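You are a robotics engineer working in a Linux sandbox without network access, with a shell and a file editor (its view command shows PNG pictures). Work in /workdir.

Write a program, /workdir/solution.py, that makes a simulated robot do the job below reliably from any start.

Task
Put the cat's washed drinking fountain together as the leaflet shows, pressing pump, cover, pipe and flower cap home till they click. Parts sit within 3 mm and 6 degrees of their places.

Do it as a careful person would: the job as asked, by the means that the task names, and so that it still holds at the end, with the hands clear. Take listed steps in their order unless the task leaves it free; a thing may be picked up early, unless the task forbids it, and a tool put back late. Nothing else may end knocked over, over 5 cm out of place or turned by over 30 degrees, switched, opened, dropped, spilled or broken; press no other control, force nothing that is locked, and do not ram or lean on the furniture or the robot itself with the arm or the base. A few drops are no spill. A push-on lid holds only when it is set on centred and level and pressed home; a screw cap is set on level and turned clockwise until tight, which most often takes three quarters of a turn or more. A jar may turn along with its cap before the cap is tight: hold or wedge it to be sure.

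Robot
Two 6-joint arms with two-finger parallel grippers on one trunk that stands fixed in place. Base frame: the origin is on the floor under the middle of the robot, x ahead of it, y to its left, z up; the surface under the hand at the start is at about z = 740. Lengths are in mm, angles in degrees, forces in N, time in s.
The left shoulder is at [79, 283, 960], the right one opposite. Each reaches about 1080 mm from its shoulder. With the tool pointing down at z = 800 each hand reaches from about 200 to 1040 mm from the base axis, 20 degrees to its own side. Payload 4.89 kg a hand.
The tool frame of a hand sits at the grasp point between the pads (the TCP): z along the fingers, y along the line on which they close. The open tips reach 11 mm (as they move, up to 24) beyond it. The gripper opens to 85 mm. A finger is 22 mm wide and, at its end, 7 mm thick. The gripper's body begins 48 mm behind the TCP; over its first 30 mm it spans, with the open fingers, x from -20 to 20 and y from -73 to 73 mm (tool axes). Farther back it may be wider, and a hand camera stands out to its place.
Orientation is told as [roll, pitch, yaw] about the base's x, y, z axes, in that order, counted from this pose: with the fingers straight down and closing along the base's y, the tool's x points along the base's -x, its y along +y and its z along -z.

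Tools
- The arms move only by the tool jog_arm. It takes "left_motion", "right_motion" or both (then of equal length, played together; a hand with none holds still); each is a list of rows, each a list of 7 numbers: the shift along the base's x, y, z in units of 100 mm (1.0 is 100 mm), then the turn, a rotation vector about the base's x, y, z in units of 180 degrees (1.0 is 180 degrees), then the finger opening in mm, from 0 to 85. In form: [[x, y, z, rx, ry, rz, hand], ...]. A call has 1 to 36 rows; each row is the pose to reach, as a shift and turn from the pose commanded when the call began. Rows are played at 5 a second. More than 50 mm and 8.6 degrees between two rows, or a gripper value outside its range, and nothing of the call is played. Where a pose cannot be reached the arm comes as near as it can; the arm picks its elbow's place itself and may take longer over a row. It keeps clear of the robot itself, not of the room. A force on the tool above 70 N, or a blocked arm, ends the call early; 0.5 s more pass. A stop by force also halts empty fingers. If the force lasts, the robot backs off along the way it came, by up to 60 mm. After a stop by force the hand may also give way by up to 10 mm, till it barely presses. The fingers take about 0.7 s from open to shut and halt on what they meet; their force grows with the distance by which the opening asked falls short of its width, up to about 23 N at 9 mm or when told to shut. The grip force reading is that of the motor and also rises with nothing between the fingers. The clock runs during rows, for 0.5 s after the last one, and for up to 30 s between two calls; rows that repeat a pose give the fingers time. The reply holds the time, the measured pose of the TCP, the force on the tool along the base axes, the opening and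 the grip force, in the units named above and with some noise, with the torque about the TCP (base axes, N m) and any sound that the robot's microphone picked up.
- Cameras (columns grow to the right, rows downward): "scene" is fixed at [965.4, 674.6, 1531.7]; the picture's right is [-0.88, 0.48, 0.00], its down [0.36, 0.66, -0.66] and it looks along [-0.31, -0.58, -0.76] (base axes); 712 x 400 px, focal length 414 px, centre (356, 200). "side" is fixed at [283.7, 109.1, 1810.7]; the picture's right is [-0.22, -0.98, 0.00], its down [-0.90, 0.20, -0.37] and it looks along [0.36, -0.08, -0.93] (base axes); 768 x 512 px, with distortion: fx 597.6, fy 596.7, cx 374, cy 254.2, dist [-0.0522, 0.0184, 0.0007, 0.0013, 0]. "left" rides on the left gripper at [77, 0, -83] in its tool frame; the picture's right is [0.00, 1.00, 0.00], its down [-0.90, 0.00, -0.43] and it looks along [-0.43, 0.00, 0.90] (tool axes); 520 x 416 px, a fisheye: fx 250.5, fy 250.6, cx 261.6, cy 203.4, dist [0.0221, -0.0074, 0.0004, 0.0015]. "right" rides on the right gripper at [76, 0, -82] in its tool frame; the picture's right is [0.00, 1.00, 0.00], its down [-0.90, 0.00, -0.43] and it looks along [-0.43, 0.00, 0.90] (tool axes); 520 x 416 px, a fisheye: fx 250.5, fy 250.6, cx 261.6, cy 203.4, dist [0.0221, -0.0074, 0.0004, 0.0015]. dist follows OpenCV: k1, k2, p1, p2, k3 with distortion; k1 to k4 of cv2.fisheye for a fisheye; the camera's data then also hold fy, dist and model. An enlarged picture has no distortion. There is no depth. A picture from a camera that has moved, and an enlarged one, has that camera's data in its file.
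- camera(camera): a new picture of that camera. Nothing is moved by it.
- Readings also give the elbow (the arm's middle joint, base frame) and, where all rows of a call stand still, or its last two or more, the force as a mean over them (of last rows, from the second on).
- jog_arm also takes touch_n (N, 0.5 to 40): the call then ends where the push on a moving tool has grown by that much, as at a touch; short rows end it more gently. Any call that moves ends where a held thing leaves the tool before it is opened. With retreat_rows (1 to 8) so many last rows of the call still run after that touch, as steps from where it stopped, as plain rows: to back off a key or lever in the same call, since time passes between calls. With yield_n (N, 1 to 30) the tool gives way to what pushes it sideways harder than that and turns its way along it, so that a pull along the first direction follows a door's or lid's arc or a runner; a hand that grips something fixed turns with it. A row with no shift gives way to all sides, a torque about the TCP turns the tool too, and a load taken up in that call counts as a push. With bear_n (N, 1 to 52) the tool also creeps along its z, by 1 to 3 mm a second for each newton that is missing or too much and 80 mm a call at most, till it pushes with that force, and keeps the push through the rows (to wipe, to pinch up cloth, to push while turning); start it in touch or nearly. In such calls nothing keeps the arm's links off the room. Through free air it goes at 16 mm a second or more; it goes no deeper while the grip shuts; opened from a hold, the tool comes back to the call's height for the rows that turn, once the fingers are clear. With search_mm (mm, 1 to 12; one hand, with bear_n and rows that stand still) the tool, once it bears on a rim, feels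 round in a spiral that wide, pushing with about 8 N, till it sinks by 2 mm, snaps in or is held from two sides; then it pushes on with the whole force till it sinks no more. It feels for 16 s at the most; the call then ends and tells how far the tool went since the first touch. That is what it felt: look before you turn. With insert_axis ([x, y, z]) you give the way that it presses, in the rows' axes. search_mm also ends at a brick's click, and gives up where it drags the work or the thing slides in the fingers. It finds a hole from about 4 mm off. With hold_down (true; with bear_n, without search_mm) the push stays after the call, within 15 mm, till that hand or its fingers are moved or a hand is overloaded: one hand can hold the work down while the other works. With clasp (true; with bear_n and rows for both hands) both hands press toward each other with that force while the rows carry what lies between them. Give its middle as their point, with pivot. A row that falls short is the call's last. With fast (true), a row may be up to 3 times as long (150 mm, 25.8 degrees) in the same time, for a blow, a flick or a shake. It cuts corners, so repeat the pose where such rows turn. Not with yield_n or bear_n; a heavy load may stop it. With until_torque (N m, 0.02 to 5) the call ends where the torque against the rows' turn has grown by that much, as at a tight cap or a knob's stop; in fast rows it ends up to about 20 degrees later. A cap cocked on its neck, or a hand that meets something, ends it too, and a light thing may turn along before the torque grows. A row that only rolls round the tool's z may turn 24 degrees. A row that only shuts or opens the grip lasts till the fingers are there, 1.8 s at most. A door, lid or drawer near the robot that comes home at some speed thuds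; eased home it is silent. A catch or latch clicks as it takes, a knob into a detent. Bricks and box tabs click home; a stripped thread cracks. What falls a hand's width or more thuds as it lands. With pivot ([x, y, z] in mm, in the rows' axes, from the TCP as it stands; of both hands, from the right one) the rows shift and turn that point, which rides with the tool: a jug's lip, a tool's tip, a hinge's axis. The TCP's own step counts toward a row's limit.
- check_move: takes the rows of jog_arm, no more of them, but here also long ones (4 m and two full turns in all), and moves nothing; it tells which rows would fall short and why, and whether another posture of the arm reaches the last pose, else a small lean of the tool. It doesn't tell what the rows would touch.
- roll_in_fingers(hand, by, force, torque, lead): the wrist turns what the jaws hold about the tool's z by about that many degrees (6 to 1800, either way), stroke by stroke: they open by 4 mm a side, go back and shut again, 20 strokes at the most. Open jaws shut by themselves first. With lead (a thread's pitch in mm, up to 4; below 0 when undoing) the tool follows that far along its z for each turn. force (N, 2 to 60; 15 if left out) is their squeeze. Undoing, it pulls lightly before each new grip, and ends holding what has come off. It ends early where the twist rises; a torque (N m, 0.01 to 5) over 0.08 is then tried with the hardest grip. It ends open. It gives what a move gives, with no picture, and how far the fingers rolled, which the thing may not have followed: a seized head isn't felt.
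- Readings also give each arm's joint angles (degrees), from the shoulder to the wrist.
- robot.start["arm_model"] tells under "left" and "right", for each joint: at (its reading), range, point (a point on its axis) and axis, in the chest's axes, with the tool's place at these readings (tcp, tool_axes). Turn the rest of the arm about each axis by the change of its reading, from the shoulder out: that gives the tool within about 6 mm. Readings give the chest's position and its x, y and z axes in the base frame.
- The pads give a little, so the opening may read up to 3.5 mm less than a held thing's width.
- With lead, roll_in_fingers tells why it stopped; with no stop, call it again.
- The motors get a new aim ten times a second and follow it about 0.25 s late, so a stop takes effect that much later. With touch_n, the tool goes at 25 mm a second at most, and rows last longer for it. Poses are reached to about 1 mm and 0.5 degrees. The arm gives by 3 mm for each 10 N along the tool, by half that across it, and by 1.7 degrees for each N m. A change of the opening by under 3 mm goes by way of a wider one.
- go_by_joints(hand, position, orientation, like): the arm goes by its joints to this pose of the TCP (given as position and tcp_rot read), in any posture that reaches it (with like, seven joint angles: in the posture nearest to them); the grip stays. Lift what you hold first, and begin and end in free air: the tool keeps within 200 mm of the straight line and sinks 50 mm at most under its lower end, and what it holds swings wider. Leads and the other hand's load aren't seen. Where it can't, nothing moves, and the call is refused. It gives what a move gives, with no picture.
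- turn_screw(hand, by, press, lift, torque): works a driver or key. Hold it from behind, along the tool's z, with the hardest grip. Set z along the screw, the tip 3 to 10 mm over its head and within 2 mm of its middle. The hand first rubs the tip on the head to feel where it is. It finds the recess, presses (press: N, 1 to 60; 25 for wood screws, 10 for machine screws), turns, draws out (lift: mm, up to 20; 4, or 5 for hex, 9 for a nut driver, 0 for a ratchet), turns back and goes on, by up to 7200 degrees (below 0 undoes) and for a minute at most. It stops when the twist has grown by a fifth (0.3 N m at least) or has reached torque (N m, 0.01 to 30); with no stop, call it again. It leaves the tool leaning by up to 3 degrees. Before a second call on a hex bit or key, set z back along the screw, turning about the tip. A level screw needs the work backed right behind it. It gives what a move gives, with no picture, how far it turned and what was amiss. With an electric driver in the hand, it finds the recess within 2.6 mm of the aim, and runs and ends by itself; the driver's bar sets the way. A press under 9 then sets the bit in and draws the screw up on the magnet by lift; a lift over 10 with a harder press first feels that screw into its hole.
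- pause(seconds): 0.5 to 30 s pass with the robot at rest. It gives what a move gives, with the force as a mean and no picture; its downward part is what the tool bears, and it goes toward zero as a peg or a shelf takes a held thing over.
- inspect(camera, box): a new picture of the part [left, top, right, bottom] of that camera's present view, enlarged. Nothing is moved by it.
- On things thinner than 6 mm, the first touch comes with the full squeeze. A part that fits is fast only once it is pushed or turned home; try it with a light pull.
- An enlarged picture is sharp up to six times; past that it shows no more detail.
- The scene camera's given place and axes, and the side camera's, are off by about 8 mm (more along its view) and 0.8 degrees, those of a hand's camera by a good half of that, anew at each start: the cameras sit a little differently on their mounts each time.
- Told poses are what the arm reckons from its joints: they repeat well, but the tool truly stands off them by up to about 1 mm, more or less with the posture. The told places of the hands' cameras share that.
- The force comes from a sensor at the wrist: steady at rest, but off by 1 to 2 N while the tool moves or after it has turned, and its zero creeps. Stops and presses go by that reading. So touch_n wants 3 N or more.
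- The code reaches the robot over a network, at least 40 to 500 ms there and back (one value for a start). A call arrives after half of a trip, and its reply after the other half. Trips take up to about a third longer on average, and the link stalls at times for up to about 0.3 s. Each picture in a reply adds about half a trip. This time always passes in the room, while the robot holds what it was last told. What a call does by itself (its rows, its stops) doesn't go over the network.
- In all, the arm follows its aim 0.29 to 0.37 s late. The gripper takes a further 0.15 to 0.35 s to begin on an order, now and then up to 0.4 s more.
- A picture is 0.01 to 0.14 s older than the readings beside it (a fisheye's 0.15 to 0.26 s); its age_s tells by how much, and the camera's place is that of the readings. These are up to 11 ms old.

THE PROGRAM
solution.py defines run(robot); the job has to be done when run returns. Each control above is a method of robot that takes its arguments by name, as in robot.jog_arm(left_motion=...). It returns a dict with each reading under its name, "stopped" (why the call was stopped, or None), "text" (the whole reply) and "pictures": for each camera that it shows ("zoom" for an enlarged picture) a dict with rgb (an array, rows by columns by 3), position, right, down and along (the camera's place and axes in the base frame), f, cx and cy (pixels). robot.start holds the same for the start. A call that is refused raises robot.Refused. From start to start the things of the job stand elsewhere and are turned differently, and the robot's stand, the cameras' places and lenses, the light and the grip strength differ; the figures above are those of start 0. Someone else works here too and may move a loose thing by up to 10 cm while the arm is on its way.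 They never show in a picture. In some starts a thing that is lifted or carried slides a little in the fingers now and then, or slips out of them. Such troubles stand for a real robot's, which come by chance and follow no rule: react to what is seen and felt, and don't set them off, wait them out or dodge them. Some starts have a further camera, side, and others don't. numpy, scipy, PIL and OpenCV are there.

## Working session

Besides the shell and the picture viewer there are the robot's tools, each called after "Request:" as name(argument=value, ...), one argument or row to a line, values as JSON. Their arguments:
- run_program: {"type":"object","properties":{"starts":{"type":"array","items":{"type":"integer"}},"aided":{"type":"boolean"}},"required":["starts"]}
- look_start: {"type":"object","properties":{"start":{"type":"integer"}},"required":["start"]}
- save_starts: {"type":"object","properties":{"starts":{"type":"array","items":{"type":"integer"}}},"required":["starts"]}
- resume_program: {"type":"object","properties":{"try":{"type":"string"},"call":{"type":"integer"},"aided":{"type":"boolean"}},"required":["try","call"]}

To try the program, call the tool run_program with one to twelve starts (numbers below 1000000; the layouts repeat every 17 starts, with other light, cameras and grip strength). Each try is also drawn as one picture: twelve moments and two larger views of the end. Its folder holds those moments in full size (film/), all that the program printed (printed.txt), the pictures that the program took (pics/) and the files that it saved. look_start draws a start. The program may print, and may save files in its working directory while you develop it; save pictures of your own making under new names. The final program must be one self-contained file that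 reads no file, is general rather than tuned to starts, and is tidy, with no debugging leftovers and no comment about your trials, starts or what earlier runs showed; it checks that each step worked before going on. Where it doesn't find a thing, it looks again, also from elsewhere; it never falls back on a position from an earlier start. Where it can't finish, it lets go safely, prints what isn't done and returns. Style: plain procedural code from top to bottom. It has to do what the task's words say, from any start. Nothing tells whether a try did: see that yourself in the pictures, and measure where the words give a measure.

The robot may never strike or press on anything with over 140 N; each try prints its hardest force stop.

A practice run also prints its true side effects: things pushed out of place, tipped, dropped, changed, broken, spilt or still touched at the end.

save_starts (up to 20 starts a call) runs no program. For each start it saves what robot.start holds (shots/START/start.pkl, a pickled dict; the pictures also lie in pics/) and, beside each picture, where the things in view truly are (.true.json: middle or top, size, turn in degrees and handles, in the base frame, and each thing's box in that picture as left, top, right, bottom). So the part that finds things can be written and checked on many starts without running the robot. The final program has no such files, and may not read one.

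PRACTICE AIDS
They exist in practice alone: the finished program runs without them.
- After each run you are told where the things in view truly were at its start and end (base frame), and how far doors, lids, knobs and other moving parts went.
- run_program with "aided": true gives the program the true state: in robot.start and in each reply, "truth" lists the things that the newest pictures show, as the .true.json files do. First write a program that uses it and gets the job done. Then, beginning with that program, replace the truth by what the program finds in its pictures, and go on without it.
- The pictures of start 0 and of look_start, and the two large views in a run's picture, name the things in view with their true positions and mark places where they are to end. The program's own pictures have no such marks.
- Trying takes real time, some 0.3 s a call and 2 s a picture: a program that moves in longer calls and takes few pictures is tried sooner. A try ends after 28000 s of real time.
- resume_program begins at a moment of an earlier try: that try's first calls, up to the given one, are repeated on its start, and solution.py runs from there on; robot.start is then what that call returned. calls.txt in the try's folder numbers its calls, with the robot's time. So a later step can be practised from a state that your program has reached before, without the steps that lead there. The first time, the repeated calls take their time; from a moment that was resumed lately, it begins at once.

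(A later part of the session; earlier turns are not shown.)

```bash
cd /workdir; ls; wc -l src/*; cat tools/build.sh
```

```text
exp
pics
runs
shots
solution.py
src
src_v1
src_v2
src_v3
src_v4
start0
tools
v
   110 src/1_geometry.py
   173 src/2_shapes.py
   319 src/3_vision.py
   189 src/4_find.py
   277 src/5_motion.py
   222 src/6_plan.py
   553 src/7_work.py
    56 src/base.py
    55 src/collect1.py
    41 src/collect2.py
   104 src/hooks.py
  2099 total
#!/bin/bash
# build.sh [final | path/to/checkpoint.pkl]
cd /workdir
if [ "$1" = final ]; then python tools/final.py; exit; fi
cat src/[1-9]_*.py src/hooks.py > solution.py
if [ -n "$1" ]; then echo "_RESUME = '$(base64 -w0 $1)'" >> solution.py; fi
python -c "import ast;ast.parse(open('/workdir/solution.py').read())"
if [ -n "$DROPS" ]; then echo "_DROPS = $DROPS" >> solution.py; fi
```

```bash
cd /workdir; cat src/1_geometry.py src/2_shapes.py
```

```text
"""Puts the cat's drinking fountain together in the order of its leaflet.

Every part is known by its edges. Fitting those edges to enlarged pictures of the hand cameras
gives the pose of a part on the table, in the fingers and in the fountain.
Lengths are in mm, angles in degrees, forces in N; a pose is a 4 x 4 matrix.
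"""
import re
from itertools import chain

import cv2
import numpy as np
from scipy import ndimage
from scipy.spatial.transform import Rotation

HANDS = ("left", "right")
UP = np.array([0.0, 0.0, 1.0])
DOWN_AXES = np.diag([-1.0, 1.0, -1.0])
TABLE_Z = 740.0
TRAVEL_Z = TABLE_Z + 200
BOARD_SIZE = np.array([790.0, 310.0, 12.0])


# ---------------------------------------------------------------- geometry

def unit(vectors):
    vectors = np.asarray(vectors, float)
    return vectors / np.maximum(np.linalg.norm(vectors, axis=-1, keepdims=True), 1e-12)


def wrap(angle, period=360.0):
    return (angle + period / 2) % period - period / 2


def heading(vector):
    return np.degrees(np.arctan2(vector[1], vector[0]))


def toward(angle):
    return np.array([np.cos(np.radians(angle)), np.sin(np.radians(angle)), 0.0])


def angle_between(a, b):
    return np.degrees(np.arccos(np.clip(unit(a) @ unit(b), -1, 1)))


def turn(vector):
    return cv2.Rodrigues(np.radians(np.asarray(vector, float)))[0]


def turn_vector(axes):
    return Rotation.from_matrix(axes).as_rotvec(degrees=True)


def swing(start, end):
    """The shortest turn that takes one direction into another."""
    side = np.cross(start, end)
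    if np.linalg.norm(side) < 1e-9:
        side = np.cross(start, [0.6, 0.8, 0.1])
    return unit(side) * angle_between(start, end)


def frame(position=(0, 0, 0), axes=np.eye(3)):
    pose = np.eye(4)
    pose[:3, :3], pose[:3, 3] = axes, position
    return pose


def inverse(pose):
    return frame(-pose[:3, :3].T @ pose[:3, 3], pose[:3, :3].T)


def carry(pose, points):
    return np.asarray(points, float) @ pose[:3, :3].T + pose[:3, 3]


def shifted(pose, shift):
    return frame(pose[:3, 3] + shift, pose[:3, :3])


def turned_about(pose, point, vector):
    axes = turn(vector)
    return frame(point - axes @ point, axes) @ pose


def tilt_of(pose):
    return angle_between(pose[:3, 2], UP)


def standing(position, like):
    """An upright pose with the spin of another."""
    return frame(position, turn(swing(like[:3, 2], UP)) @ like[:3, :3])


def spun(pose, step=15, period=360):
    return [pose @ frame(axes=turn([0, 0, spin])) for spin in np.arange(0, period, step)]


def tool_axes(yaw, lean=(0, 0, 0)):
    return turn(lean) @ turn([0, 0, yaw]) @ DOWN_AXES


def yaw_and_lean(tool):
    lean = swing(UP, -tool[:3, 2])
    return heading(-turn(-lean) @ tool[:3, 0]), lean


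def grid(xs, ys, z):
    x, y = np.meshgrid(xs, ys)
    return np.stack([x, y, np.full(x.shape, float(z))], -1)


# ---------------------------------------------------------------- the parts

def circle(radius, z, count, centre=(0, 0)):
    """Points and tangents, side by side, round a level circle."""
    a = (np.arange(count) + 0.5) * 2 * np.pi / count
    return np.column_stack([centre[0] + radius * np.cos(a), centre[1] + radius * np.sin(a),
                            0 * a + z, -np.sin(a), np.cos(a), 0 * a])


def trace(corners, spacing):
    """Points and tangents along a chain of straight lines."""
    rows = []
    for a, b in zip(np.array(corners[:-1], float), np.array(corners[1:], float)):
        count = max(1, round(np.linalg.norm(b - a) / spacing))
        rows += [np.r_[a + (b - a) * (i + 0.5) / count, unit(b - a)] for i in range(count)]
    return np.array(rows)


def all_round(edges, count):
    turns = [turn([0, 0, 360 * i / count]).T for i in range(count)]
    return np.vstack([np.hstack([edges[:, :3] @ t, edges[:, 3:] @ t]) for t in turns])


def blade(half):
    """The outline of a leaf or petal, from one half of it."""
    return trace([(x, y, 2.0) for x, y in half] + [(x, -y, 2.0) for x, y in half[::-1]], 2.0)


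def shape(profile, hue=None, marks=np.zeros((0, 6)), period=0, unseen=()):
    """A turned part: (radius, height) corners from below, round the outside and in at the top.

    Marks are edges that aren't round; they repeat every period degrees. A coloured part has
    a hue: the least and greatest angle and the least saturation.
    """
    profile = np.array(profile, float)
    rings = [circle(r, z, int(np.clip(r * 4, 24, 90)))
             for r, z in dict.fromkeys(map(tuple, profile)) if r > 0 and (r, z) not in unseen]
    edges = np.vstack(rings + [marks])
    walls = [circle(r, z, int(4 + 1.3 * r)) for r, _, z, *_ in trace([(r, 0, z) for r, z in profile], 4.5)]
    return {"profile": profile, "edges": edges, "skin": np.vstack(walls + [edges])[:, :3], "hue": hue,
            "period": period, "radius": np.hypot(edges[:, 0], edges[:, 1]).max(), "height": profile[:, 1].max()}


POCKET_RADIUS = 45.8
POCKET_DOTS = [(0, 0)] + [8 * toward(a)[:2] for a in range(0, 360, 60)] \
    + [16 * toward(a)[:2] for a in range(0, 360, 30)]
POCKET = np.vstack([circle(1.75, 3.2, 4, (x, y + POCKET_RADIUS)) for x, y in POCKET_DOTS]
                   + [circle(26.3, 8.0, 30, (0, POCKET_RADIUS))])
VANE = np.vstack([trace([(2.85, 0.76, 25.7), (10.75, 0.76, 25.7), (10.75, -0.76, 25.7), (2.85, -0.76, 25.7)], 1.3),
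                  trace([(10.75, 0.76, 19.2), (10.75, 0.76, 25.7)], 2.2),
                  trace([(10.75, -0.76, 19.2), (10.75, -0.76, 25.7)], 2.2)])
LEAF = blade([(12.4, 4.45), (21.75, 9.1), (30.2, 9.95), (37.05, 6), (39.9, 1.05)])
PETAL = blade([(12.35, 4), (20.35, 7.85), (27.55, 8.5), (33.55, 5.1), (35.95, 1.05)])
HUB = [(10.4, 0), (13, 0), (13, 13.85), (9.5, 13.85), (9.5, 0.9), (10.4, 0)]

SHAPES = {
    "bowl": shape([(0, 0), (83.4, 0), (84.85, 2.2), (84.85, 69.9), (83.45, 72), (81.65, 72), (80.25, 70.1),
                   (80.25, 50.1), (73.75, 50.1), (73.75, 47.5), (80.25, 47.5), (80.25, 6.1), (23.9, 6.1),
                   (23.9, 9.8), (21.6, 9.8), (20.4, 8.0), (20.4, 6.1), (0, 6.1)]),
    "motor": shape([(0, 0), (19, 0), (19.95, 1), (19.95, 22), (16.55, 22), (16.55, 25), (15.55, 26), (8, 26),
                    (7, 25), (7, 8), (0, 8)], unseen=[(7, 8)]),
    "impeller": shape([(0, 0), (6.1, 0), (6.47, 0.4), (6.47, 18.2), (11, 18.2), (11, 19.2), (2.85, 19.2),
                       (2.85, 25.65), (0, 25.65)], (8, 42, 0.56), all_round(VANE, 8), 45, unseen=[(2.85, 19.2)]),
    "cover": shape([(3.4, 14), (17, 14), (17, 0), (19.95, 0), (19.95, 15.1), (19.15, 16), (5.8, 16),
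                    (5.8, 25.95), (4.8, 26.95), (3.4, 26.95), (3.4, 14)]),
    "sleeve": shape([(22.35, 0), (28.35, 0), (29.35, 1), (29.35, 29), (28.35, 30), (22.35, 30), (20.85, 28.5),
                     (20.85, 1.4), (22.35, 0)], (205, 245, 0.36)),
    "pipe": shape([(6.9, 0), (8.2, 0), (9, 0.9), (9, 83.1), (8.2, 84), (6.9, 84), (6.03, 83.1), (6.03, 0.9),
                   (6.9, 0)]),
    "tray": shape([(10.5, 0), (78, 0), (79, 1), (79, 10), (75.8, 10), (75.8, 3), (13.95, 3), (13.95, 18.2),
                   (13.2, 19), (9.63, 19), (9.63, 0.9), (10.5, 0)], None, all_round(POCKET, 3), 120,
                  unseen=[(75.8, 3)]),
    "pod": shape([(0, 0), (22.1, 0), (22.9, 0.8), (22.9, 14.2), (22.1, 15), (18.7, 15), (0, 15)]),
    "lid": shape([(10.5, 0), (79.5, 0), (79.5, 5), (85.7, 5), (85.7, 12.9), (82.5, 12.9), (82.5, 8), (14.95, 8),
                  (14.95, 24.9), (13.95, 25.9), (9.58, 25.9), (9.58, 0.9), (10.5, 0)], None,
                 all_round(circle(2.4, 8.1, 8, (67.6, 0)), 24), 15),
    "collar": shape(HUB, (78, 150, 0.22), all_round(LEAF, 3), 120, unseen=[(13, 0)]),
    "ring": shape(HUB, None, all_round(PETAL, 6), 60, unseen=[(13, 0)]),
    "cap": shape([(0, 9), (9.3, 9), (9.3, 0), (13, 0), (13, 10.95), (10.5, 14), (2.4, 15.6), (0, 15.6)],
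                 (40, 68, 0.45)),
    "peg": shape([(0, 0), (5.5, 0), (5.5, 19), (0, 19)]),
}
REVERSIBLE = ("sleeve", "pipe")
KEYED = ("tray", "lid", "collar", "ring")
WEAKEST_FIRST = ("cover", "pipe", "motor", "cap")
ORDER = ("motor", "impeller", "cover", "sleeve", "pipe", "tray", "pod", "pod", "pod", "lid", "collar", "ring", "cap")


def middle_of(kind, pose):
    return carry(pose, [0, 0, SHAPES[kind]["height"] / 2])


def end_over_end(kind):
    return frame(SHAPES[kind]["height"] * UP, turn([180, 0, 0]))


def lowest_of(kind, pose):
    return carry(pose, SHAPES[kind]["skin"])[:, 2].min()


def span_of(kind):
    """The radius of the ball that holds a part."""
    return np.hypot(SHAPES[kind]["radius"], SHAPES[kind]["height"] / 2)


def hidden_by(profile, points, eye):
    """Which points a turned part hides from the eye; all in the part's frame."""
    start, (dr, dz) = profile[:-1], np.diff(profile, axis=0).T
    rays = unit(eye - points)
    rise = np.where(abs(rays[:, 2:]) < 1e-4, 1e-4, rays[:, 2:])
    t0, t1 = (start[:, 1] - points[:, 2:]) / rise, dz / rise
    x0, y0 = points[:, :1] + t0 * rays[:, :1], points[:, 1:2] + t0 * rays[:, 1:2]
    x1, y1 = t1 * rays[:, :1], t1 * rays[:, 1:2]
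    a = x1 * x1 + y1 * y1 - dr * dr
    b = x0 * x1 + y0 * y1 - start[:, 0] * dr
    c = x0 * x0 + y0 * y0 - start[:, 0] ** 2
    a = np.where(abs(a) < 1e-9, 1e-9, a)
    real = b * b - a * c > 0
    root = np.sqrt(np.where(real, b * b - a * c, 0))
    hidden = np.zeros(len(points), bool)
    for s in ((-b - root) / a, (-b + root) / a):
        hidden |= (real & (s >= 0) & (s <= 1) & (t0 + s * t1 > 0.3)).any(1)
    return hidden


def outline(kind, eye, every=1):
    """The edges of a part that show from the eye, with the flanks of its outer walls."""
    profile, edges = SHAPES[kind]["profile"], [SHAPES[kind]["edges"]]
    distance = np.hypot(eye[0], eye[1])
    for (r0, z0), (r1, z1) in zip(profile[:-1], profile[1:]):
        if r0 == r1 and z1 - z0 > 5 and distance > r0 + 1:
            z = np.linspace(z0 + 1, z1 - 1, int(min((z1 - z0) / 1.2, 40)))
            for side in (-1, 1):
                x, y, _ = r0 * toward(heading(eye) + side * np.degrees(np.arccos(r0 / distance)))
                edges.append(np.column_stack([0 * z + x, 0 * z + y, z, 0 * z, 0 * z, 0 * z + 1]))
    edges = np.vstack(edges)[::every]
    return edges[~hidden_by(profile, edges[:, :3], eye)]


# ---------------------------------------------------------------- the hand

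def tip_reach(opening):
    """How far the fingertips reach beyond the TCP; they swing on an arc."""
    return np.sqrt(57.15 ** 2 - (opening / 2 - 4.9) ** 2) - 32.6


def hand_boxes(opening):
    """Pads, fingers, links and body as boxes (lowest and highest corner) in the tool frame."""
    tip, half = tip_reach(opening), opening / 2
    y, z = np.linspace((half + 30, tip - 45), (70, tip - 106), 4).T
    right = np.array([[(-11, half, tip - 38), (11, half + 7.5, tip)],
                      [(-7, half, tip - 42), (7, half + 13.5, tip - 6.5)],
                      [(-15, half + 2, tip - 56), (15, half + 22, tip - 39)]]
                     + [[(-14, half + 2, z[i + 1]), (14, y[i + 1], z[i])] for i in range(3)])
    left = right[:, ::-1] * [1, -1, 1]
    left[:, :, [0, 2]] = right[:, :, [0, 2]]
    body = np.array([[(-20, -42, -100), (20, 42, -48)], [(-39, -42, -150), (39, 42, -100)],
                     [(-57, -16, -120), (-31, 16, -79)]])
    return np.concatenate([right, left, body])


def hidden_by_hand(opening, points, eye):
    """Which points the hand hides from its own camera; all in the tool frame."""
    rays = points - eye
    rays = np.where(abs(rays) < 1e-6, 1e-6, rays)
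    hidden = np.zeros(points.shape[:-1], bool)
    for low, high in hand_boxes(opening):
        a, b = (low - 0.8 - eye) / rays, (high + 0.8 - eye) / rays
        enters, leaves = np.minimum(a, b).max(-1), np.maximum(a, b).min(-1)
        hidden |= (enters < leaves) & (enters > 0) & (enters < 1)
    return hidden
```

```bash
cd /workdir; cat src/3_vision.py
```

```text
# ---------------------------------------------------------------- pictures

CLOSING_IN = (2.0, 1.5, 1.1, 0.8, 0.5, 0.35, 0.35)


def told_camera(picture):
    axes = np.column_stack([picture["right"], picture["down"], picture["along"]])
    return frame(picture["position"], Rotation.from_matrix(axes).as_matrix())


def new_view(picture, camera, tool=None, opening=None):
    """A picture with its camera's pose and, for a hand camera, the hand that stands in its way."""
    return {"picture": picture, "camera": camera, "tool": tool, "opening": opening, "fields": {},
            "image": cv2.GaussianBlur(picture["rgb"].astype(np.float32), (0, 0), 0.7)}


def lens_pixels(picture, local):
    x, y, z = np.moveaxis(local, -1, 0)
    r = np.maximum(np.hypot(x, y), 1e-9)
    fisheye = picture.get("model") == "fisheye"
    t = np.arctan2(r, z) if fisheye else r / np.maximum(z, 0.2 * r)
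    terms = picture.get("dist", ())[:4 if fisheye else 2]
    scale = t * (1 + sum(k * np.minimum(t, 1.3) ** (2 * i + 2) for i, k in enumerate(terms))) / r
    return np.stack([picture["cx"] + picture["f"] * x * scale,
                     picture["cy"] + picture.get("fy", picture["f"]) * y * scale], -1)


def pixels(view, points):
    return lens_pixels(view["picture"], carry(inverse(view["camera"]), points))


def pixel_size(view, point):
    return np.linalg.norm(point - view["camera"][:3, 3]) / view["picture"]["f"]


def in_sight(view, points):
    """Which points lie in the picture and clear of the hand."""
    picture, uv = view["picture"], pixels(view, points)
    seen = ((uv > 3) & (uv < np.array(picture["rgb"].shape[1::-1]) - 3)).all(-1)
    if picture.get("model") == "fisheye":
        seen &= np.linalg.norm(uv - [picture["cx"], picture["cy"]], axis=-1) < 1.05 * picture["f"]
    if view["tool"] is not None:
        back = inverse(view["tool"])
        seen &= ~hidden_by_hand(view["opening"], carry(back, points), carry(back, view["camera"][:3, 3]))
    return seen


def sample(image, uv):
    at = (uv - 0.5).astype(np.float32)
    return cv2.remap(image, at[..., 0], at[..., 1], cv2.INTER_LINEAR, borderMode=cv2.BORDER_REPLICATE)


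def from_above(view, points):
    """The picture laid out on a grid of points, and where it shows them."""
    return sample(view["image"], pixels(view, points)), in_sight(view, points)


def edge_field(image, floor=1.5):
    """Sharp edges as complex numbers: strength up to one, at twice the angle of their normal."""
    gx, gy = cv2.Sobel(image, cv2.CV_32F, 1, 0) / 8, cv2.Sobel(image, cv2.CV_32F, 0, 1) / 8
    field = (gx * gx - gy * gy).mean(-1) + 2j * (gx * gy).mean(-1)
    slope = np.sqrt(abs(field))
    ridge = np.maximum(slope - cv2.GaussianBlur(slope, (0, 0), 2.0) - 0.2, 0)
    return field / (abs(field) + 1e-6) * ridge / (ridge + floor)


def blurred(field, sigma):
    return cv2.GaussianBlur(field.real, (0, 0), sigma) + 1j * cv2.GaussianBlur(field.imag, (0, 0), sigma)


def shown_edges(view, kind, pose, others=(), every=1):
    """A part's visible edge points (its own frame), their pixels and their normals in the picture."""
    eye = view["camera"][:3, 3]
    edges = outline(kind, carry(inverse(pose), eye), every)
    points = carry(pose, edges[:, :3])
    seen = in_sight(view, points)
    for other, other_pose in others:
        back = inverse(other_pose)
        seen &= ~hidden_by(SHAPES[other]["profile"], carry(back, points), carry(back, eye))
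    share, edges, uv = seen.sum() / max(len(seen), 1), edges[seen], pixels(view, points[seen])
    cells = np.floor(uv * pixel_size(view, pose[:3, 3]) / (0.9 * every ** 0.5)) @ [1, 10000]
    apart = np.unique(cells, return_index=True)[1]
    edges, uv = edges[apart], uv[apart]
    along = unit(pixels(view, carry(pose, edges[:, :3] + 0.05 * edges[:, 3:])) - uv)
    return edges[:, :3], uv, along[:, ::-1] * [-1, 1], share


def nearest_edges(view, uv, normals, reach):
    """For each pixel: how far along its normal a like-running edge lies, and how clear that is."""
    steps = np.arange(-int(reach) - 2.0, int(reach) + 3.0)
    line = uv[:, None] + steps[:, None] * normals[:, None]
    aside = 1.5 * normals[:, None, ::-1] * [-1, 1]
    before, centre, after = (sample(view["image"], line + k * aside) for k in (-1, 0, 1))
    mean = (before + centre + after) / 3
    slope = np.linalg.norm(mean[:, 2:] - mean[:, :-2], axis=2) / 3.46
    crosswise = np.linalg.norm(after - before, axis=2)[:, 2:-2] / 5.2
    peak = slope[:, 1:-1]
    clear = (peak >= slope[:, :-2]) & (peak > slope[:, 2:]) & (peak > 1.3) & (crosswise < 0.4 * peak + 0.4)
    strength = np.where(clear, peak / (peak + 2.5), 0)
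    best = (strength ** 2 * np.exp(-1.4 * (steps[2:-2] / reach) ** 2)).argmax(1)
    rows = np.arange(len(uv))
    a, b, c = (slope[rows, best + k] for k in range(3))
    offset = steps[best + 2] + np.clip(0.5 * (a - c) / np.minimum(a - 2 * b + c, -1e-6), -1, 1)
    return offset, strength[rows, best]


def solve(misses, values, weights, scale, spreads):
    """Robust least squares for values that are expected within their spreads of zero."""
    now = misses(values)
    slopes = np.column_stack([(misses(values + 1e-3 * e) - now) / 1e-3 for e in np.eye(len(values))])
    prior, step = 1 / np.square(spreads), np.zeros(len(values))
    for _ in range(4):
        trust = weights / (1 + ((now + slopes @ step) / scale) ** 2) / scale ** 2
        step = -np.linalg.solve(slopes.T @ (slopes * trust[:, None]) + np.diag(prior),
                                slopes.T @ (trust * now) + prior * values)
    return values + step


def matches(view, kind, pose, reach, others=()):
    """Pairs a part's edge points with the picture's edges within reach (pixels)."""
    points, uv, normals, _ = shown_edges(view, kind, pose, others)
    if len(points) < 12:
        return np.zeros((0, 3)), np.zeros((0, 2)), np.zeros((0, 2)), np.zeros(0)
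    offset, strength = nearest_edges(view, uv, normals, reach)
    return points, uv + offset[:, None] * normals, normals, strength


def refine(views, kind, pose, spreads, reaches, others=(), values=np.zeros(6)):
    """Pulls a pose onto the edges in some views. Spreads: shift along and turn about x, y and z."""
    middle = middle_of(kind, pose)

    def moved(v):
        return shifted(turned_about(pose, middle, v[3:]), v[:3])

    def misses(v):
        return np.concatenate([((pixels(view, carry(moved(v), points)) - found) * normals).sum(1)
                               for view, (points, found, normals, _) in zip(views, pairs)])

    for reach in reaches:
        reach = max(reach / pixel_size(views[0], middle), 1.6)
        pairs = [matches(view, kind, moved(values), reach, others) for view in views]
        strength = np.concatenate([pair[3] for pair in pairs])
        if strength.sum() < 5:
            break
        values = solve(misses, values, strength * min(1, 60 / strength.sum()), reach / 3, spreads)
    return moved(values)


def balanced(normals):
    """Normals as an edge field has them, weighted so that edges which all run one way count for half at most."""
    phase = (normals[:, 0] - 1j * normals[:, 1]) ** 2
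    phase -= 0.9 * phase.mean()
    return (phase / abs(phase).sum()).astype(np.complex64)


def support(view, kind, pose, others=()):
    """The share of a part's edges that the picture bears out, from 0 to 1."""
    points, uv, normals, share = shown_edges(view, kind, pose, others)
    if len(points) < 12:
        return 0.0
    near = max(0.2 / pixel_size(view, pose[:3, 3]), 0.7)
    offset, strength = nearest_edges(view, uv, normals, 1.5 * near)
    return abs(balanced(normals)) @ (np.sqrt(strength) * np.exp(-0.5 * (offset / near) ** 2)) * min(1, share / 0.3)


def edges_at(view, grain, point):
    """The view's edge field with pixels of about that size, and by how much it is shrunk."""
    shrink = max(1, round(grain / pixel_size(view, point)))
    if shrink not in view["fields"]:
        small = cv2.resize(view["image"], None, fx=1 / shrink, fy=1 / shrink, interpolation=cv2.INTER_AREA)
        view["fields"][shrink] = blurred(edge_field(small), 1.0).astype(np.complex64)
    return view["fields"][shrink], shrink


def search(view, kind, guesses, within, others=()):
    """Slides each guessed pose along x and y over the picture's edges; gives scores and poses, best first."""
    centre = middle_of(kind, guesses[0])
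    field, shrink = edges_at(view, np.clip(span_of(kind) / 40, 0.5, 1.5), centre)
    pad = int(within / pixel_size(view, centre) / shrink) + 1
    windows = np.lib.stride_tricks.sliding_window_view(np.pad(field, pad + 1), (2 * pad + 1,) * 2)
    flat = np.eye(3)[:2]
    per_mm = pixels(view, centre + flat) - pixels(view, centre)
    found = []
    for guess in guesses:
        _, uv, normals, share = shown_edges(view, kind, guess, others, every=3)
        if len(uv) < 8:
            found.append((0.0, guess))
            continue
        column, row = (uv / shrink).astype(int).T + 1
        score = np.tensordot(balanced(normals), windows[row, column], 1).real * min(1, share / 0.5)
        best = np.array(np.unravel_index(score.argmax(), score.shape))[::-1]
        found.append((score.max(), shifted(guess, np.linalg.solve(per_mm.T, (best - pad) * shrink) @ flat)))
    return sorted(found, key=lambda fit: -fit[0])


def snap(view, kind, pose, spreads, others=()):
    pose = refine([view], kind, pose, spreads, CLOSING_IN, others)
    return support(view, kind, pose, others), pose


def polish(view, kind, fit, spreads, others=()):
    """Hops out of a fit that has caught on a neighbour of the right edge."""
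    for _ in range(3):
        start = fit
        sight = middle_of(kind, fit[1]) - view["camera"][:3, 3]
        hops = [sight / SHAPES[kind]["radius"], view["camera"][:3, 0], view["camera"][:3, 1]]
        for hop in hops + [-h for h in hops]:
            pose = refine([view], kind, start[1], spreads, (0.7, 0.7, 0.5, 0.35), others, np.r_[1.2 * hop, 0, 0, 0])
            fit = max(fit, (support(view, kind, pose, others), pose), key=lambda f: f[0])
        if fit[0] < start[0] + 0.02:
            break
    return fit


def best_fit(view, kind, guesses, within, spreads, others=()):
    """Searches round the guesses and refines; gives the support and the pose."""
    rough = [pose for _, pose in search(view, kind, guesses, within, others)[:4]]
    fits = [snap(view, kind, pose, spreads, others) for pose in guesses[:1] + rough]
    return polish(view, kind, max(fits, key=lambda fit: fit[0]), spreads, others)


def fit_mount(views, bowl):
    """From views of the bowl: how a hand camera stands off its told pose, and the bowl's pose."""
    told = [view["camera"] for view in views]
    spreads = np.r_[[5] * 3, [0.5] * 3, [20] * 3, [0.25] * (3 * len(views))]

    def bowl_in(v, i):
        true = told[i] @ frame(v[:3], turn(v[3:6]))
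        return told[i] @ inverse(true) @ shifted(bowl, v[6:9] + v[9 + 3 * i:12 + 3 * i])

    def misses(v):
        return np.concatenate([((pixels(views[i], carry(bowl_in(v, i), points)) - found) * normals).sum(1)
                               for i, (points, found, normals, _) in enumerate(pairs)])

    values = np.zeros(len(spreads))
    pairs = [matches(view, "bowl", view["bowl"], 2) for view in views]
    for scale in (30, 8, 2, 1, 0.6, 0.6, 0.5, 0.5):
        values = solve(misses, values, 0.2 * np.concatenate([pair[3] for pair in pairs]), scale, spreads)
        if scale <= 2:
            pairs = [matches(view, "bowl", bowl_in(values, i), 3 * scale) for i, view in enumerate(views)]
    quality = min(support(view, "bowl", bowl_in(values, i)) for i, view in enumerate(views))
    return frame(values[:3], turn(values[3:6])), shifted(bowl, values[6:9]), quality


def tealness(rgb):
    r, g, b = np.moveaxis(rgb, -1, 0)
    return np.clip((np.minimum(g, b + 10) - r) / (g + 20) * 5 - 0.2, 0, 1) * (b < 1.35 * g + 10)


def bowl_places(views):
    """Where a teal disc of the bowl's size shows in the views, the likeliest first."""
    points = grid(np.arange(150, 1200, 6.0), np.arange(-900, 900, 6.0), TABLE_Z + 55)
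    radius = np.linalg.norm(grid(*[np.arange(-126, 127, 6.0)] * 2, 0), axis=-1)
    disc, rim = radius < 80, (radius > 100) & (radius < 125)
    score = np.zeros(points.shape[:2], np.float32)
    for view in views:
        image, seen = from_above(view, points)
        teal = (tealness(image) * seen).astype(np.float32)
        score += np.maximum(cv2.filter2D(teal, -1, disc / disc.sum() - rim / rim.sum()), 0)
    peaks = (score == ndimage.maximum_filter(score, 21)) & (score > 0.1)
    return [np.r_[p[:2], TABLE_Z + BOARD_SIZE[2]] for p in points[peaks][np.argsort(-score[peaks])][:3]]


def fit_board(views, bowl):
    """The grey board under the bowl on the wooden table: x to its right end, y to its back."""
    cell = 4.0
    steps = np.arange(-680, 681, cell)
    points = grid(bowl[0, 3] + steps, bowl[1, 3] + steps, bowl[2, 3])
    wood, count = np.zeros(points.shape[:2]), np.zeros(points.shape[:2])
    for view in views:
        image, seen = from_above(view, points)
        warmth = (image[..., 0] - image[..., 2]) / (image.sum(-1) + 30)
        near = seen & (np.linalg.norm(points - bowl[:3, 3], axis=-1) < 150) & (tealness(image) < 0.1)
        if near.sum() > 100:
            wood += seen * np.clip((warmth - np.percentile(warmth[near], 35)) / 0.04 - 1, -1, 1)
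            count += seen
    wood = (wood / np.maximum(count, 1)).astype(np.float32)
    offsets = grid(*[np.arange(-448, 449, cell)] * 2, 0)

    def placed(yaw):
        outside = (abs(offsets @ turn([0, 0, yaw]))[..., :2] - BOARD_SIZE[:2] / 2).max(-1)
        strips = (np.sign(outside) * (abs(outside) < 16)).astype(np.float32)
        score = cv2.matchTemplate(wood, strips, cv2.TM_CCORR) / abs(strips).sum()
        row, column = np.array(np.unravel_index(score.argmax(), score.shape)) + len(offsets) // 2
        return score.max(), yaw, points[row, column]

    rough = max(map(placed, np.arange(0, 180, 3.0)), key=lambda p: p[0])
    score, yaw, centre = max(map(placed, rough[1] + np.arange(-2, 2.1, 0.25)), key=lambda p: p[0])
    if toward(yaw + 90) @ centre < 0:
        yaw += 180
    return score, frame(centre, turn([0, 0, wrap(yaw)]))


def refine_board(views, board):
    """Pulls the board's outline onto the edges in sharper views."""
    x, y, _ = BOARD_SIZE / 2
    rim = trace([(x, y, 0), (-x, y, 0), (-x, -y, 0), (x, -y, 0), (x, y, 0)], 6.0)
    outward = np.cross(rim[:, 3:], UP)

    def moved(v):
        return board @ frame([v[0], v[1], 0], turn([0, 0, v[2]]))

    values = np.zeros(3)
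    for reach in (9, 5, 3):
        pairs = []
        for view in views:
            flank = ((carry(inverse(board), view["camera"][:3, 3]) - rim[:, :3]) * outward).sum(1) > 0
            points = rim[:, :3] - np.outer(flank, UP) * BOARD_SIZE[2]
            seen = in_sight(view, carry(moved(values), points))
            if seen.sum() > 8:
                uv, ahead = (pixels(view, carry(moved(values), points + k * rim[:, 3:])[seen]) for k in (0, 1))
                normals = unit(ahead - uv)[:, ::-1] * [-1, 1]
                offset, strength = nearest_edges(view, uv, normals, reach / pixel_size(view, view["aim"]))
                pairs.append((view, points[seen], uv + offset[:, None] * normals, normals, strength))
        values = solve(lambda v: np.concatenate([((pixels(view, carry(moved(v), points)) - found) * normals).sum(1)
                                                 for view, points, found, normals, _ in pairs]),
                       values, np.concatenate([pair[4] for pair in pairs]), reach / 2, (8, 8, 1))
    return moved(values)
```

```bash
cd /workdir; cat src/4_find.py
```

```text
# ---------------------------------------------------------------- finding loose parts

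RESTING, PROPPED = (5, 5, 2, 4, 4, 8), (6, 6, 8, 7, 7, 8)
PLATES = ("tray", "lid")
DRUMS = ("motor", "cover", "sleeve", "pod")
TURNABLE = ("motor", "impeller", "cover", "pod", "cap")


def beyond_board(board, points):
    """How far points lie outside the board's ends and outside its long sides."""
    return abs(carry(inverse(board), points)[..., :2]) - BOARD_SIZE[:2] / 2


def ground_under(board, points):
    return board[2, 3] - BOARD_SIZE[2] * (beyond_board(board, points).max(-1) > 0)


def poses_over(kind, point, stances, grain):
    """Poses over a point, for each lean and level of the lowest edge, spun in steps of grain mm."""
    part, poses = SHAPES[kind], []
    spins = max(1, round(np.radians(part["period"]) * part["radius"] / grain))
    for lean, level in stances:
        for spin in np.arange(spins) * part["period"] / spins:
            axes = turn(lean) @ turn([0, 0, spin])
            foot = np.r_[point[:2] - axes[:2, 2] * part["height"] / 2, level - (part["edges"][:, :3] @ axes[2]).min()]
            poses.append(frame(foot, axes))
    return poses


def resting_poses(board, kind, point):
    """The ways in which a part may stand near a point: upright or aslant on the board's edge."""
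    radius, beyond = SHAPES[kind]["radius"], beyond_board(board, point)
    top, table = board[2, 3], board[2, 3] - BOARD_SIZE[2]
    levels = [top] * bool(beyond.max() < 14) + [table] * bool(beyond.max() > -6)
    stances = [(np.zeros(3), level) for level in levels]
    for axis in np.flatnonzero(abs(beyond - 6) < radius + 4):
        outward = board[:3, axis] * np.sign(carry(inverse(board), point)[axis])
        least = np.degrees(np.arcsin(BOARD_SIZE[2] / 2 / radius))
        stances += [(tilt * np.cross(UP, outward), table) for tilt in least * np.array([1, 1.4, 1.8, 2.3]) if tilt < 52]
    return poses_over(kind, point, stances, 4.5)


def propped_poses(kind, point, level):
    """A rough sample of the ways in which a fallen part may lie or lean on something."""
    step, grain = (8, 200) if kind in PLATES else (15, 9)
    steepest = 180 if kind in TURNABLE else 90 if kind in REVERSIBLE else 40 if kind in PLATES else 60
    stances = [(tilt * toward(way), level) for tilt in range(0, steepest + 1, step)
               for way in np.linspace(0, 360, 1 + int(360 / step * np.sin(np.radians(tilt))), endpoint=False)]
    return poses_over(kind, point, stances, grain)


def tumble(view, kind, pose, others):
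    """Fits a part of which the lean, the spin and the distance are known only roughly."""
    sight = unit(pose[:3, 3] - view["camera"][:3, 3])
    for step in np.array([1, 0.5]) * (4 if kind in PLATES else 7):
        spins = spun(pose, np.degrees(0.5 * step / SHAPES[kind]["radius"]), SHAPES[kind]["period"] or 1)
        pose = search(view, kind, spins, 8, others)[0][1]
        guesses = [shifted(turned_about(pose, middle_of(kind, pose), [x, y, 0]), 2.5 * depth * sight)
                   for x, y, depth in step * (np.array(list(np.ndindex(3, 3, 3))) - 1)]
        pose = search(view, kind, guesses, 8, others)[0][1]
    return polish(view, kind, snap(view, kind, pose, PROPPED, others), PROPPED, others)


def looks_like(view, kind, point):
    """Whether a coloured part's hue shows near a point."""
    if SHAPES[kind]["hue"] is None:
        return True
    least, greatest, vivid = SHAPES[kind]["hue"]
    steps = np.linspace(-1, 1, 31) * (SHAPES[kind]["radius"] + 8)
    hsv = cv2.cvtColor(from_above(view, point + grid(steps, steps, 0))[0] / 255, cv2.COLOR_RGB2HSV)
    return np.mean((hsv[..., 0] > least) & (hsv[..., 0] < greatest) & (hsv[..., 1] > vivid)) > 0.02


def covers(parts, view, point, share=1.0):
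    """Whether one of the parts, or that share of its width, stands where the view shows a point."""
    for kind, pose in parts:
        corners = carry(pose, SHAPES[kind]["edges"][:, :3] * [share, share, 1])
        hull = cv2.convexHull(pixels(view, corners).astype(np.float32))
        if cv2.pointPolygonTest(hull, tuple(map(float, pixels(view, point))), False) > 0:
            return True
    return False


def busy_spots(board, views):
    """Points over the table round which edges run all ways, each with the view that shows it best."""
    ends = BOARD_SIZE[:2] / 2 + 130
    points = carry(board, grid(np.arange(-ends[0], ends[0], 2.0), np.arange(-ends[1], ends[1] - 60, 2.0), 10))
    middles, energies = [], []
    for view in views:
        field, shrink = edges_at(view, 0.7, view["aim"])
        sigma = 8.0 / shrink / pixel_size(view, view["aim"])
        energy = cv2.GaussianBlur(abs(field), (0, 0), sigma) - abs(blurred(field, sigma))
        seen = ndimage.binary_erosion(in_sight(view, points), iterations=4)
        energies.append(sample(energy, pixels(view, points) / shrink) * seen)
        middles.append(ndimage.distance_transform_edt(seen))
    spots = []
    for view, energy, middle in zip(views, energies, middles):
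        peaks = (energy == ndimage.maximum_filter(energy, 15)) & (energy > 0.065)
        spots += [(view, point) for point in points[peaks & (middle > 0.75 * np.max(middles, 0))]]
    return spots


def find_parts(board, spots, wanted, known):
    """Looks for standing parts (one entry a piece) away from the known ones; gives the found and the missing."""
    found, missing = [], list(wanted)
    for kinds in (PLATES, SHAPES):
        spots, fits = [spot for spot in spots if not covers(known + found, *spot)], []
        for kind in set(kinds) & set(missing):
            rough = []
            for view, point in spots:
                if looks_like(view, kind, point):
                    guesses = resting_poses(board, kind, along_sight(view, kind, point, board[2, 3]))
                    rough += [(*fit, view) for fit in search(view, kind, guesses, leeway(kind))[:2]]
            for _, pose, view in sorted(rough, key=lambda fit: -fit[0])[:4 + 4 * missing.count(kind)]:
                fits.append((*snap(view, kind, pose, RESTING), kind, view))
        for score, pose, kind, view in sorted(fits, key=lambda fit: -fit[0]):
            if kind in missing and score > 0.45 and not overlaps(known + found, kind, pose):
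                found.append((kind, grounded(board, view, kind, pose)))
                missing.remove(kind)
                note('found', kind, round(score, 2), middle_of(kind, pose).round(), round(tilt_of(pose)))  #DBG
    return found, missing


def fallen_poses(job, spots, kind, each):
    """Where a part may lie at the spots, whatever way up and on whatever part; with their support, best first."""
    parts, bowl, rough = job["built"] + job["loose"], job["built"][:1], []
    alike = [part for part in job["loose"] if part[0] in DRUMS] + [part for part in job["built"] if part[0] == kind]

    def free(view, pose):
        return not overlaps(parts, kind, pose) and not covers(alike, view, middle_of(kind, pose), 0.6)

    for view, point in spots:
        if looks_like(view, kind, point) and not covers(alike, view, point):
            skin = skin_of(parts, point)
            behind = np.linalg.norm(np.cross(skin - point, unit(point - view["camera"][:3, 3])), axis=1) < 4
            level = skin[behind, 2].max(initial=ground_under(job["board"], point))
            guesses = propped_poses(kind, along_sight(view, kind, point, level), level)
            fits = (fit for fit in search(view, kind, guesses, leeway(kind), bowl) if free(view, fit[1]))
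            rough += [(*fit, view) for _, fit in zip(range(each), fits)]
    fits = [(*tumble(view, kind, pose, bowl), view) for _, pose, view in sorted(rough, key=lambda fit: -fit[0])[:16]]
    fits = sorted([(score, pose) for score, pose, view in fits if free(view, pose)], key=lambda fit: -fit[0])
    note('cand', kind, len(spots), [(round(score, 2), *middle_of(kind, pose).round(), round(tilt_of(pose))) for score, pose in fits[:6]])  #DBG
    return fits


def joint_fit(views, kind, pose, others):
    """Fits a pose from one of the views to all of them; gives the least support and the pose."""
    sights = [unit(pose[:3, 3] - view["camera"][:3, 3]) for view in views]
    guesses = [shifted(pose, depth * sight) for sight in sights for depth in np.arange(-24, 25, 2)]
    pose = max(guesses, key=lambda guess: min(search(view, kind, [guess], 1.5, others)[0][0] for view in views))
    pose = refine(views, kind, pose, PROPPED, CLOSING_IN, others)
    return min(snap(view, kind, pose, (0.7, 0.7, 0.7, 1, 1, 1), others)[0] for view in views), pose


def turned_over(view, kind, pose, others):
    """Whether the picture suits a fitted part better end over end. A pod is speckled on its top alone."""
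    twin, sight = pose @ end_over_end(kind), unit(middle_of(kind, pose) - view["camera"][:3, 3])
    if kind == "pod":
        facing = -sight @ pose[:3, 2]
        spots = grid(*[np.linspace(-11, 11, 23)] * 2, SHAPES[kind]["height"])
        shades = from_above(view, carry(pose if facing > 0 else twin, spots))[0].mean(-1)
        return abs(facing) > 0.35 and (facing > 0) != (np.median(abs(np.diff(shades))) > 0.04 * shades.mean())
    return kind in TURNABLE \
        and best_fit(view, kind, [twin], 5, PROPPED, others)[0] > snap(view, kind, pose, PROPPED, others)[0] + 0.08


def leeway(kind):
    """How far from a busy spot the middle of a part may be."""
    return min(14 + 0.6 * span_of(kind), 36)


def grounded(board, view, kind, pose):
    """A pose moved along the line of sight till the part rests on the board or the table."""
    lowest, sight = lowest_of(kind, pose), pose[:3, 3] - view["camera"][:3, 3]
    level = min(board[2, 3], board[2, 3] - BOARD_SIZE[2], key=lambda z: abs(z - lowest))
    return shifted(pose, (level - lowest) / sight[2] * sight)


def along_sight(view, kind, point, level):
    """The point on the same line of sight at the height where a part on that level shows most edges."""
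    sight = point - view["camera"][:3, 3]
    return point + sight / sight[2] * (level + 0.75 * SHAPES[kind]["height"] - point[2])


def overlaps(parts, kind, pose):
    """Whether a part would stand where one of the parts does."""
    return any(np.linalg.norm(middle_of(kind, pose) - middle_of(other, place))
               < min(SHAPES[kind]["radius"], SHAPES[other]["radius"], 22) for other, place in parts if other != "bowl")
```

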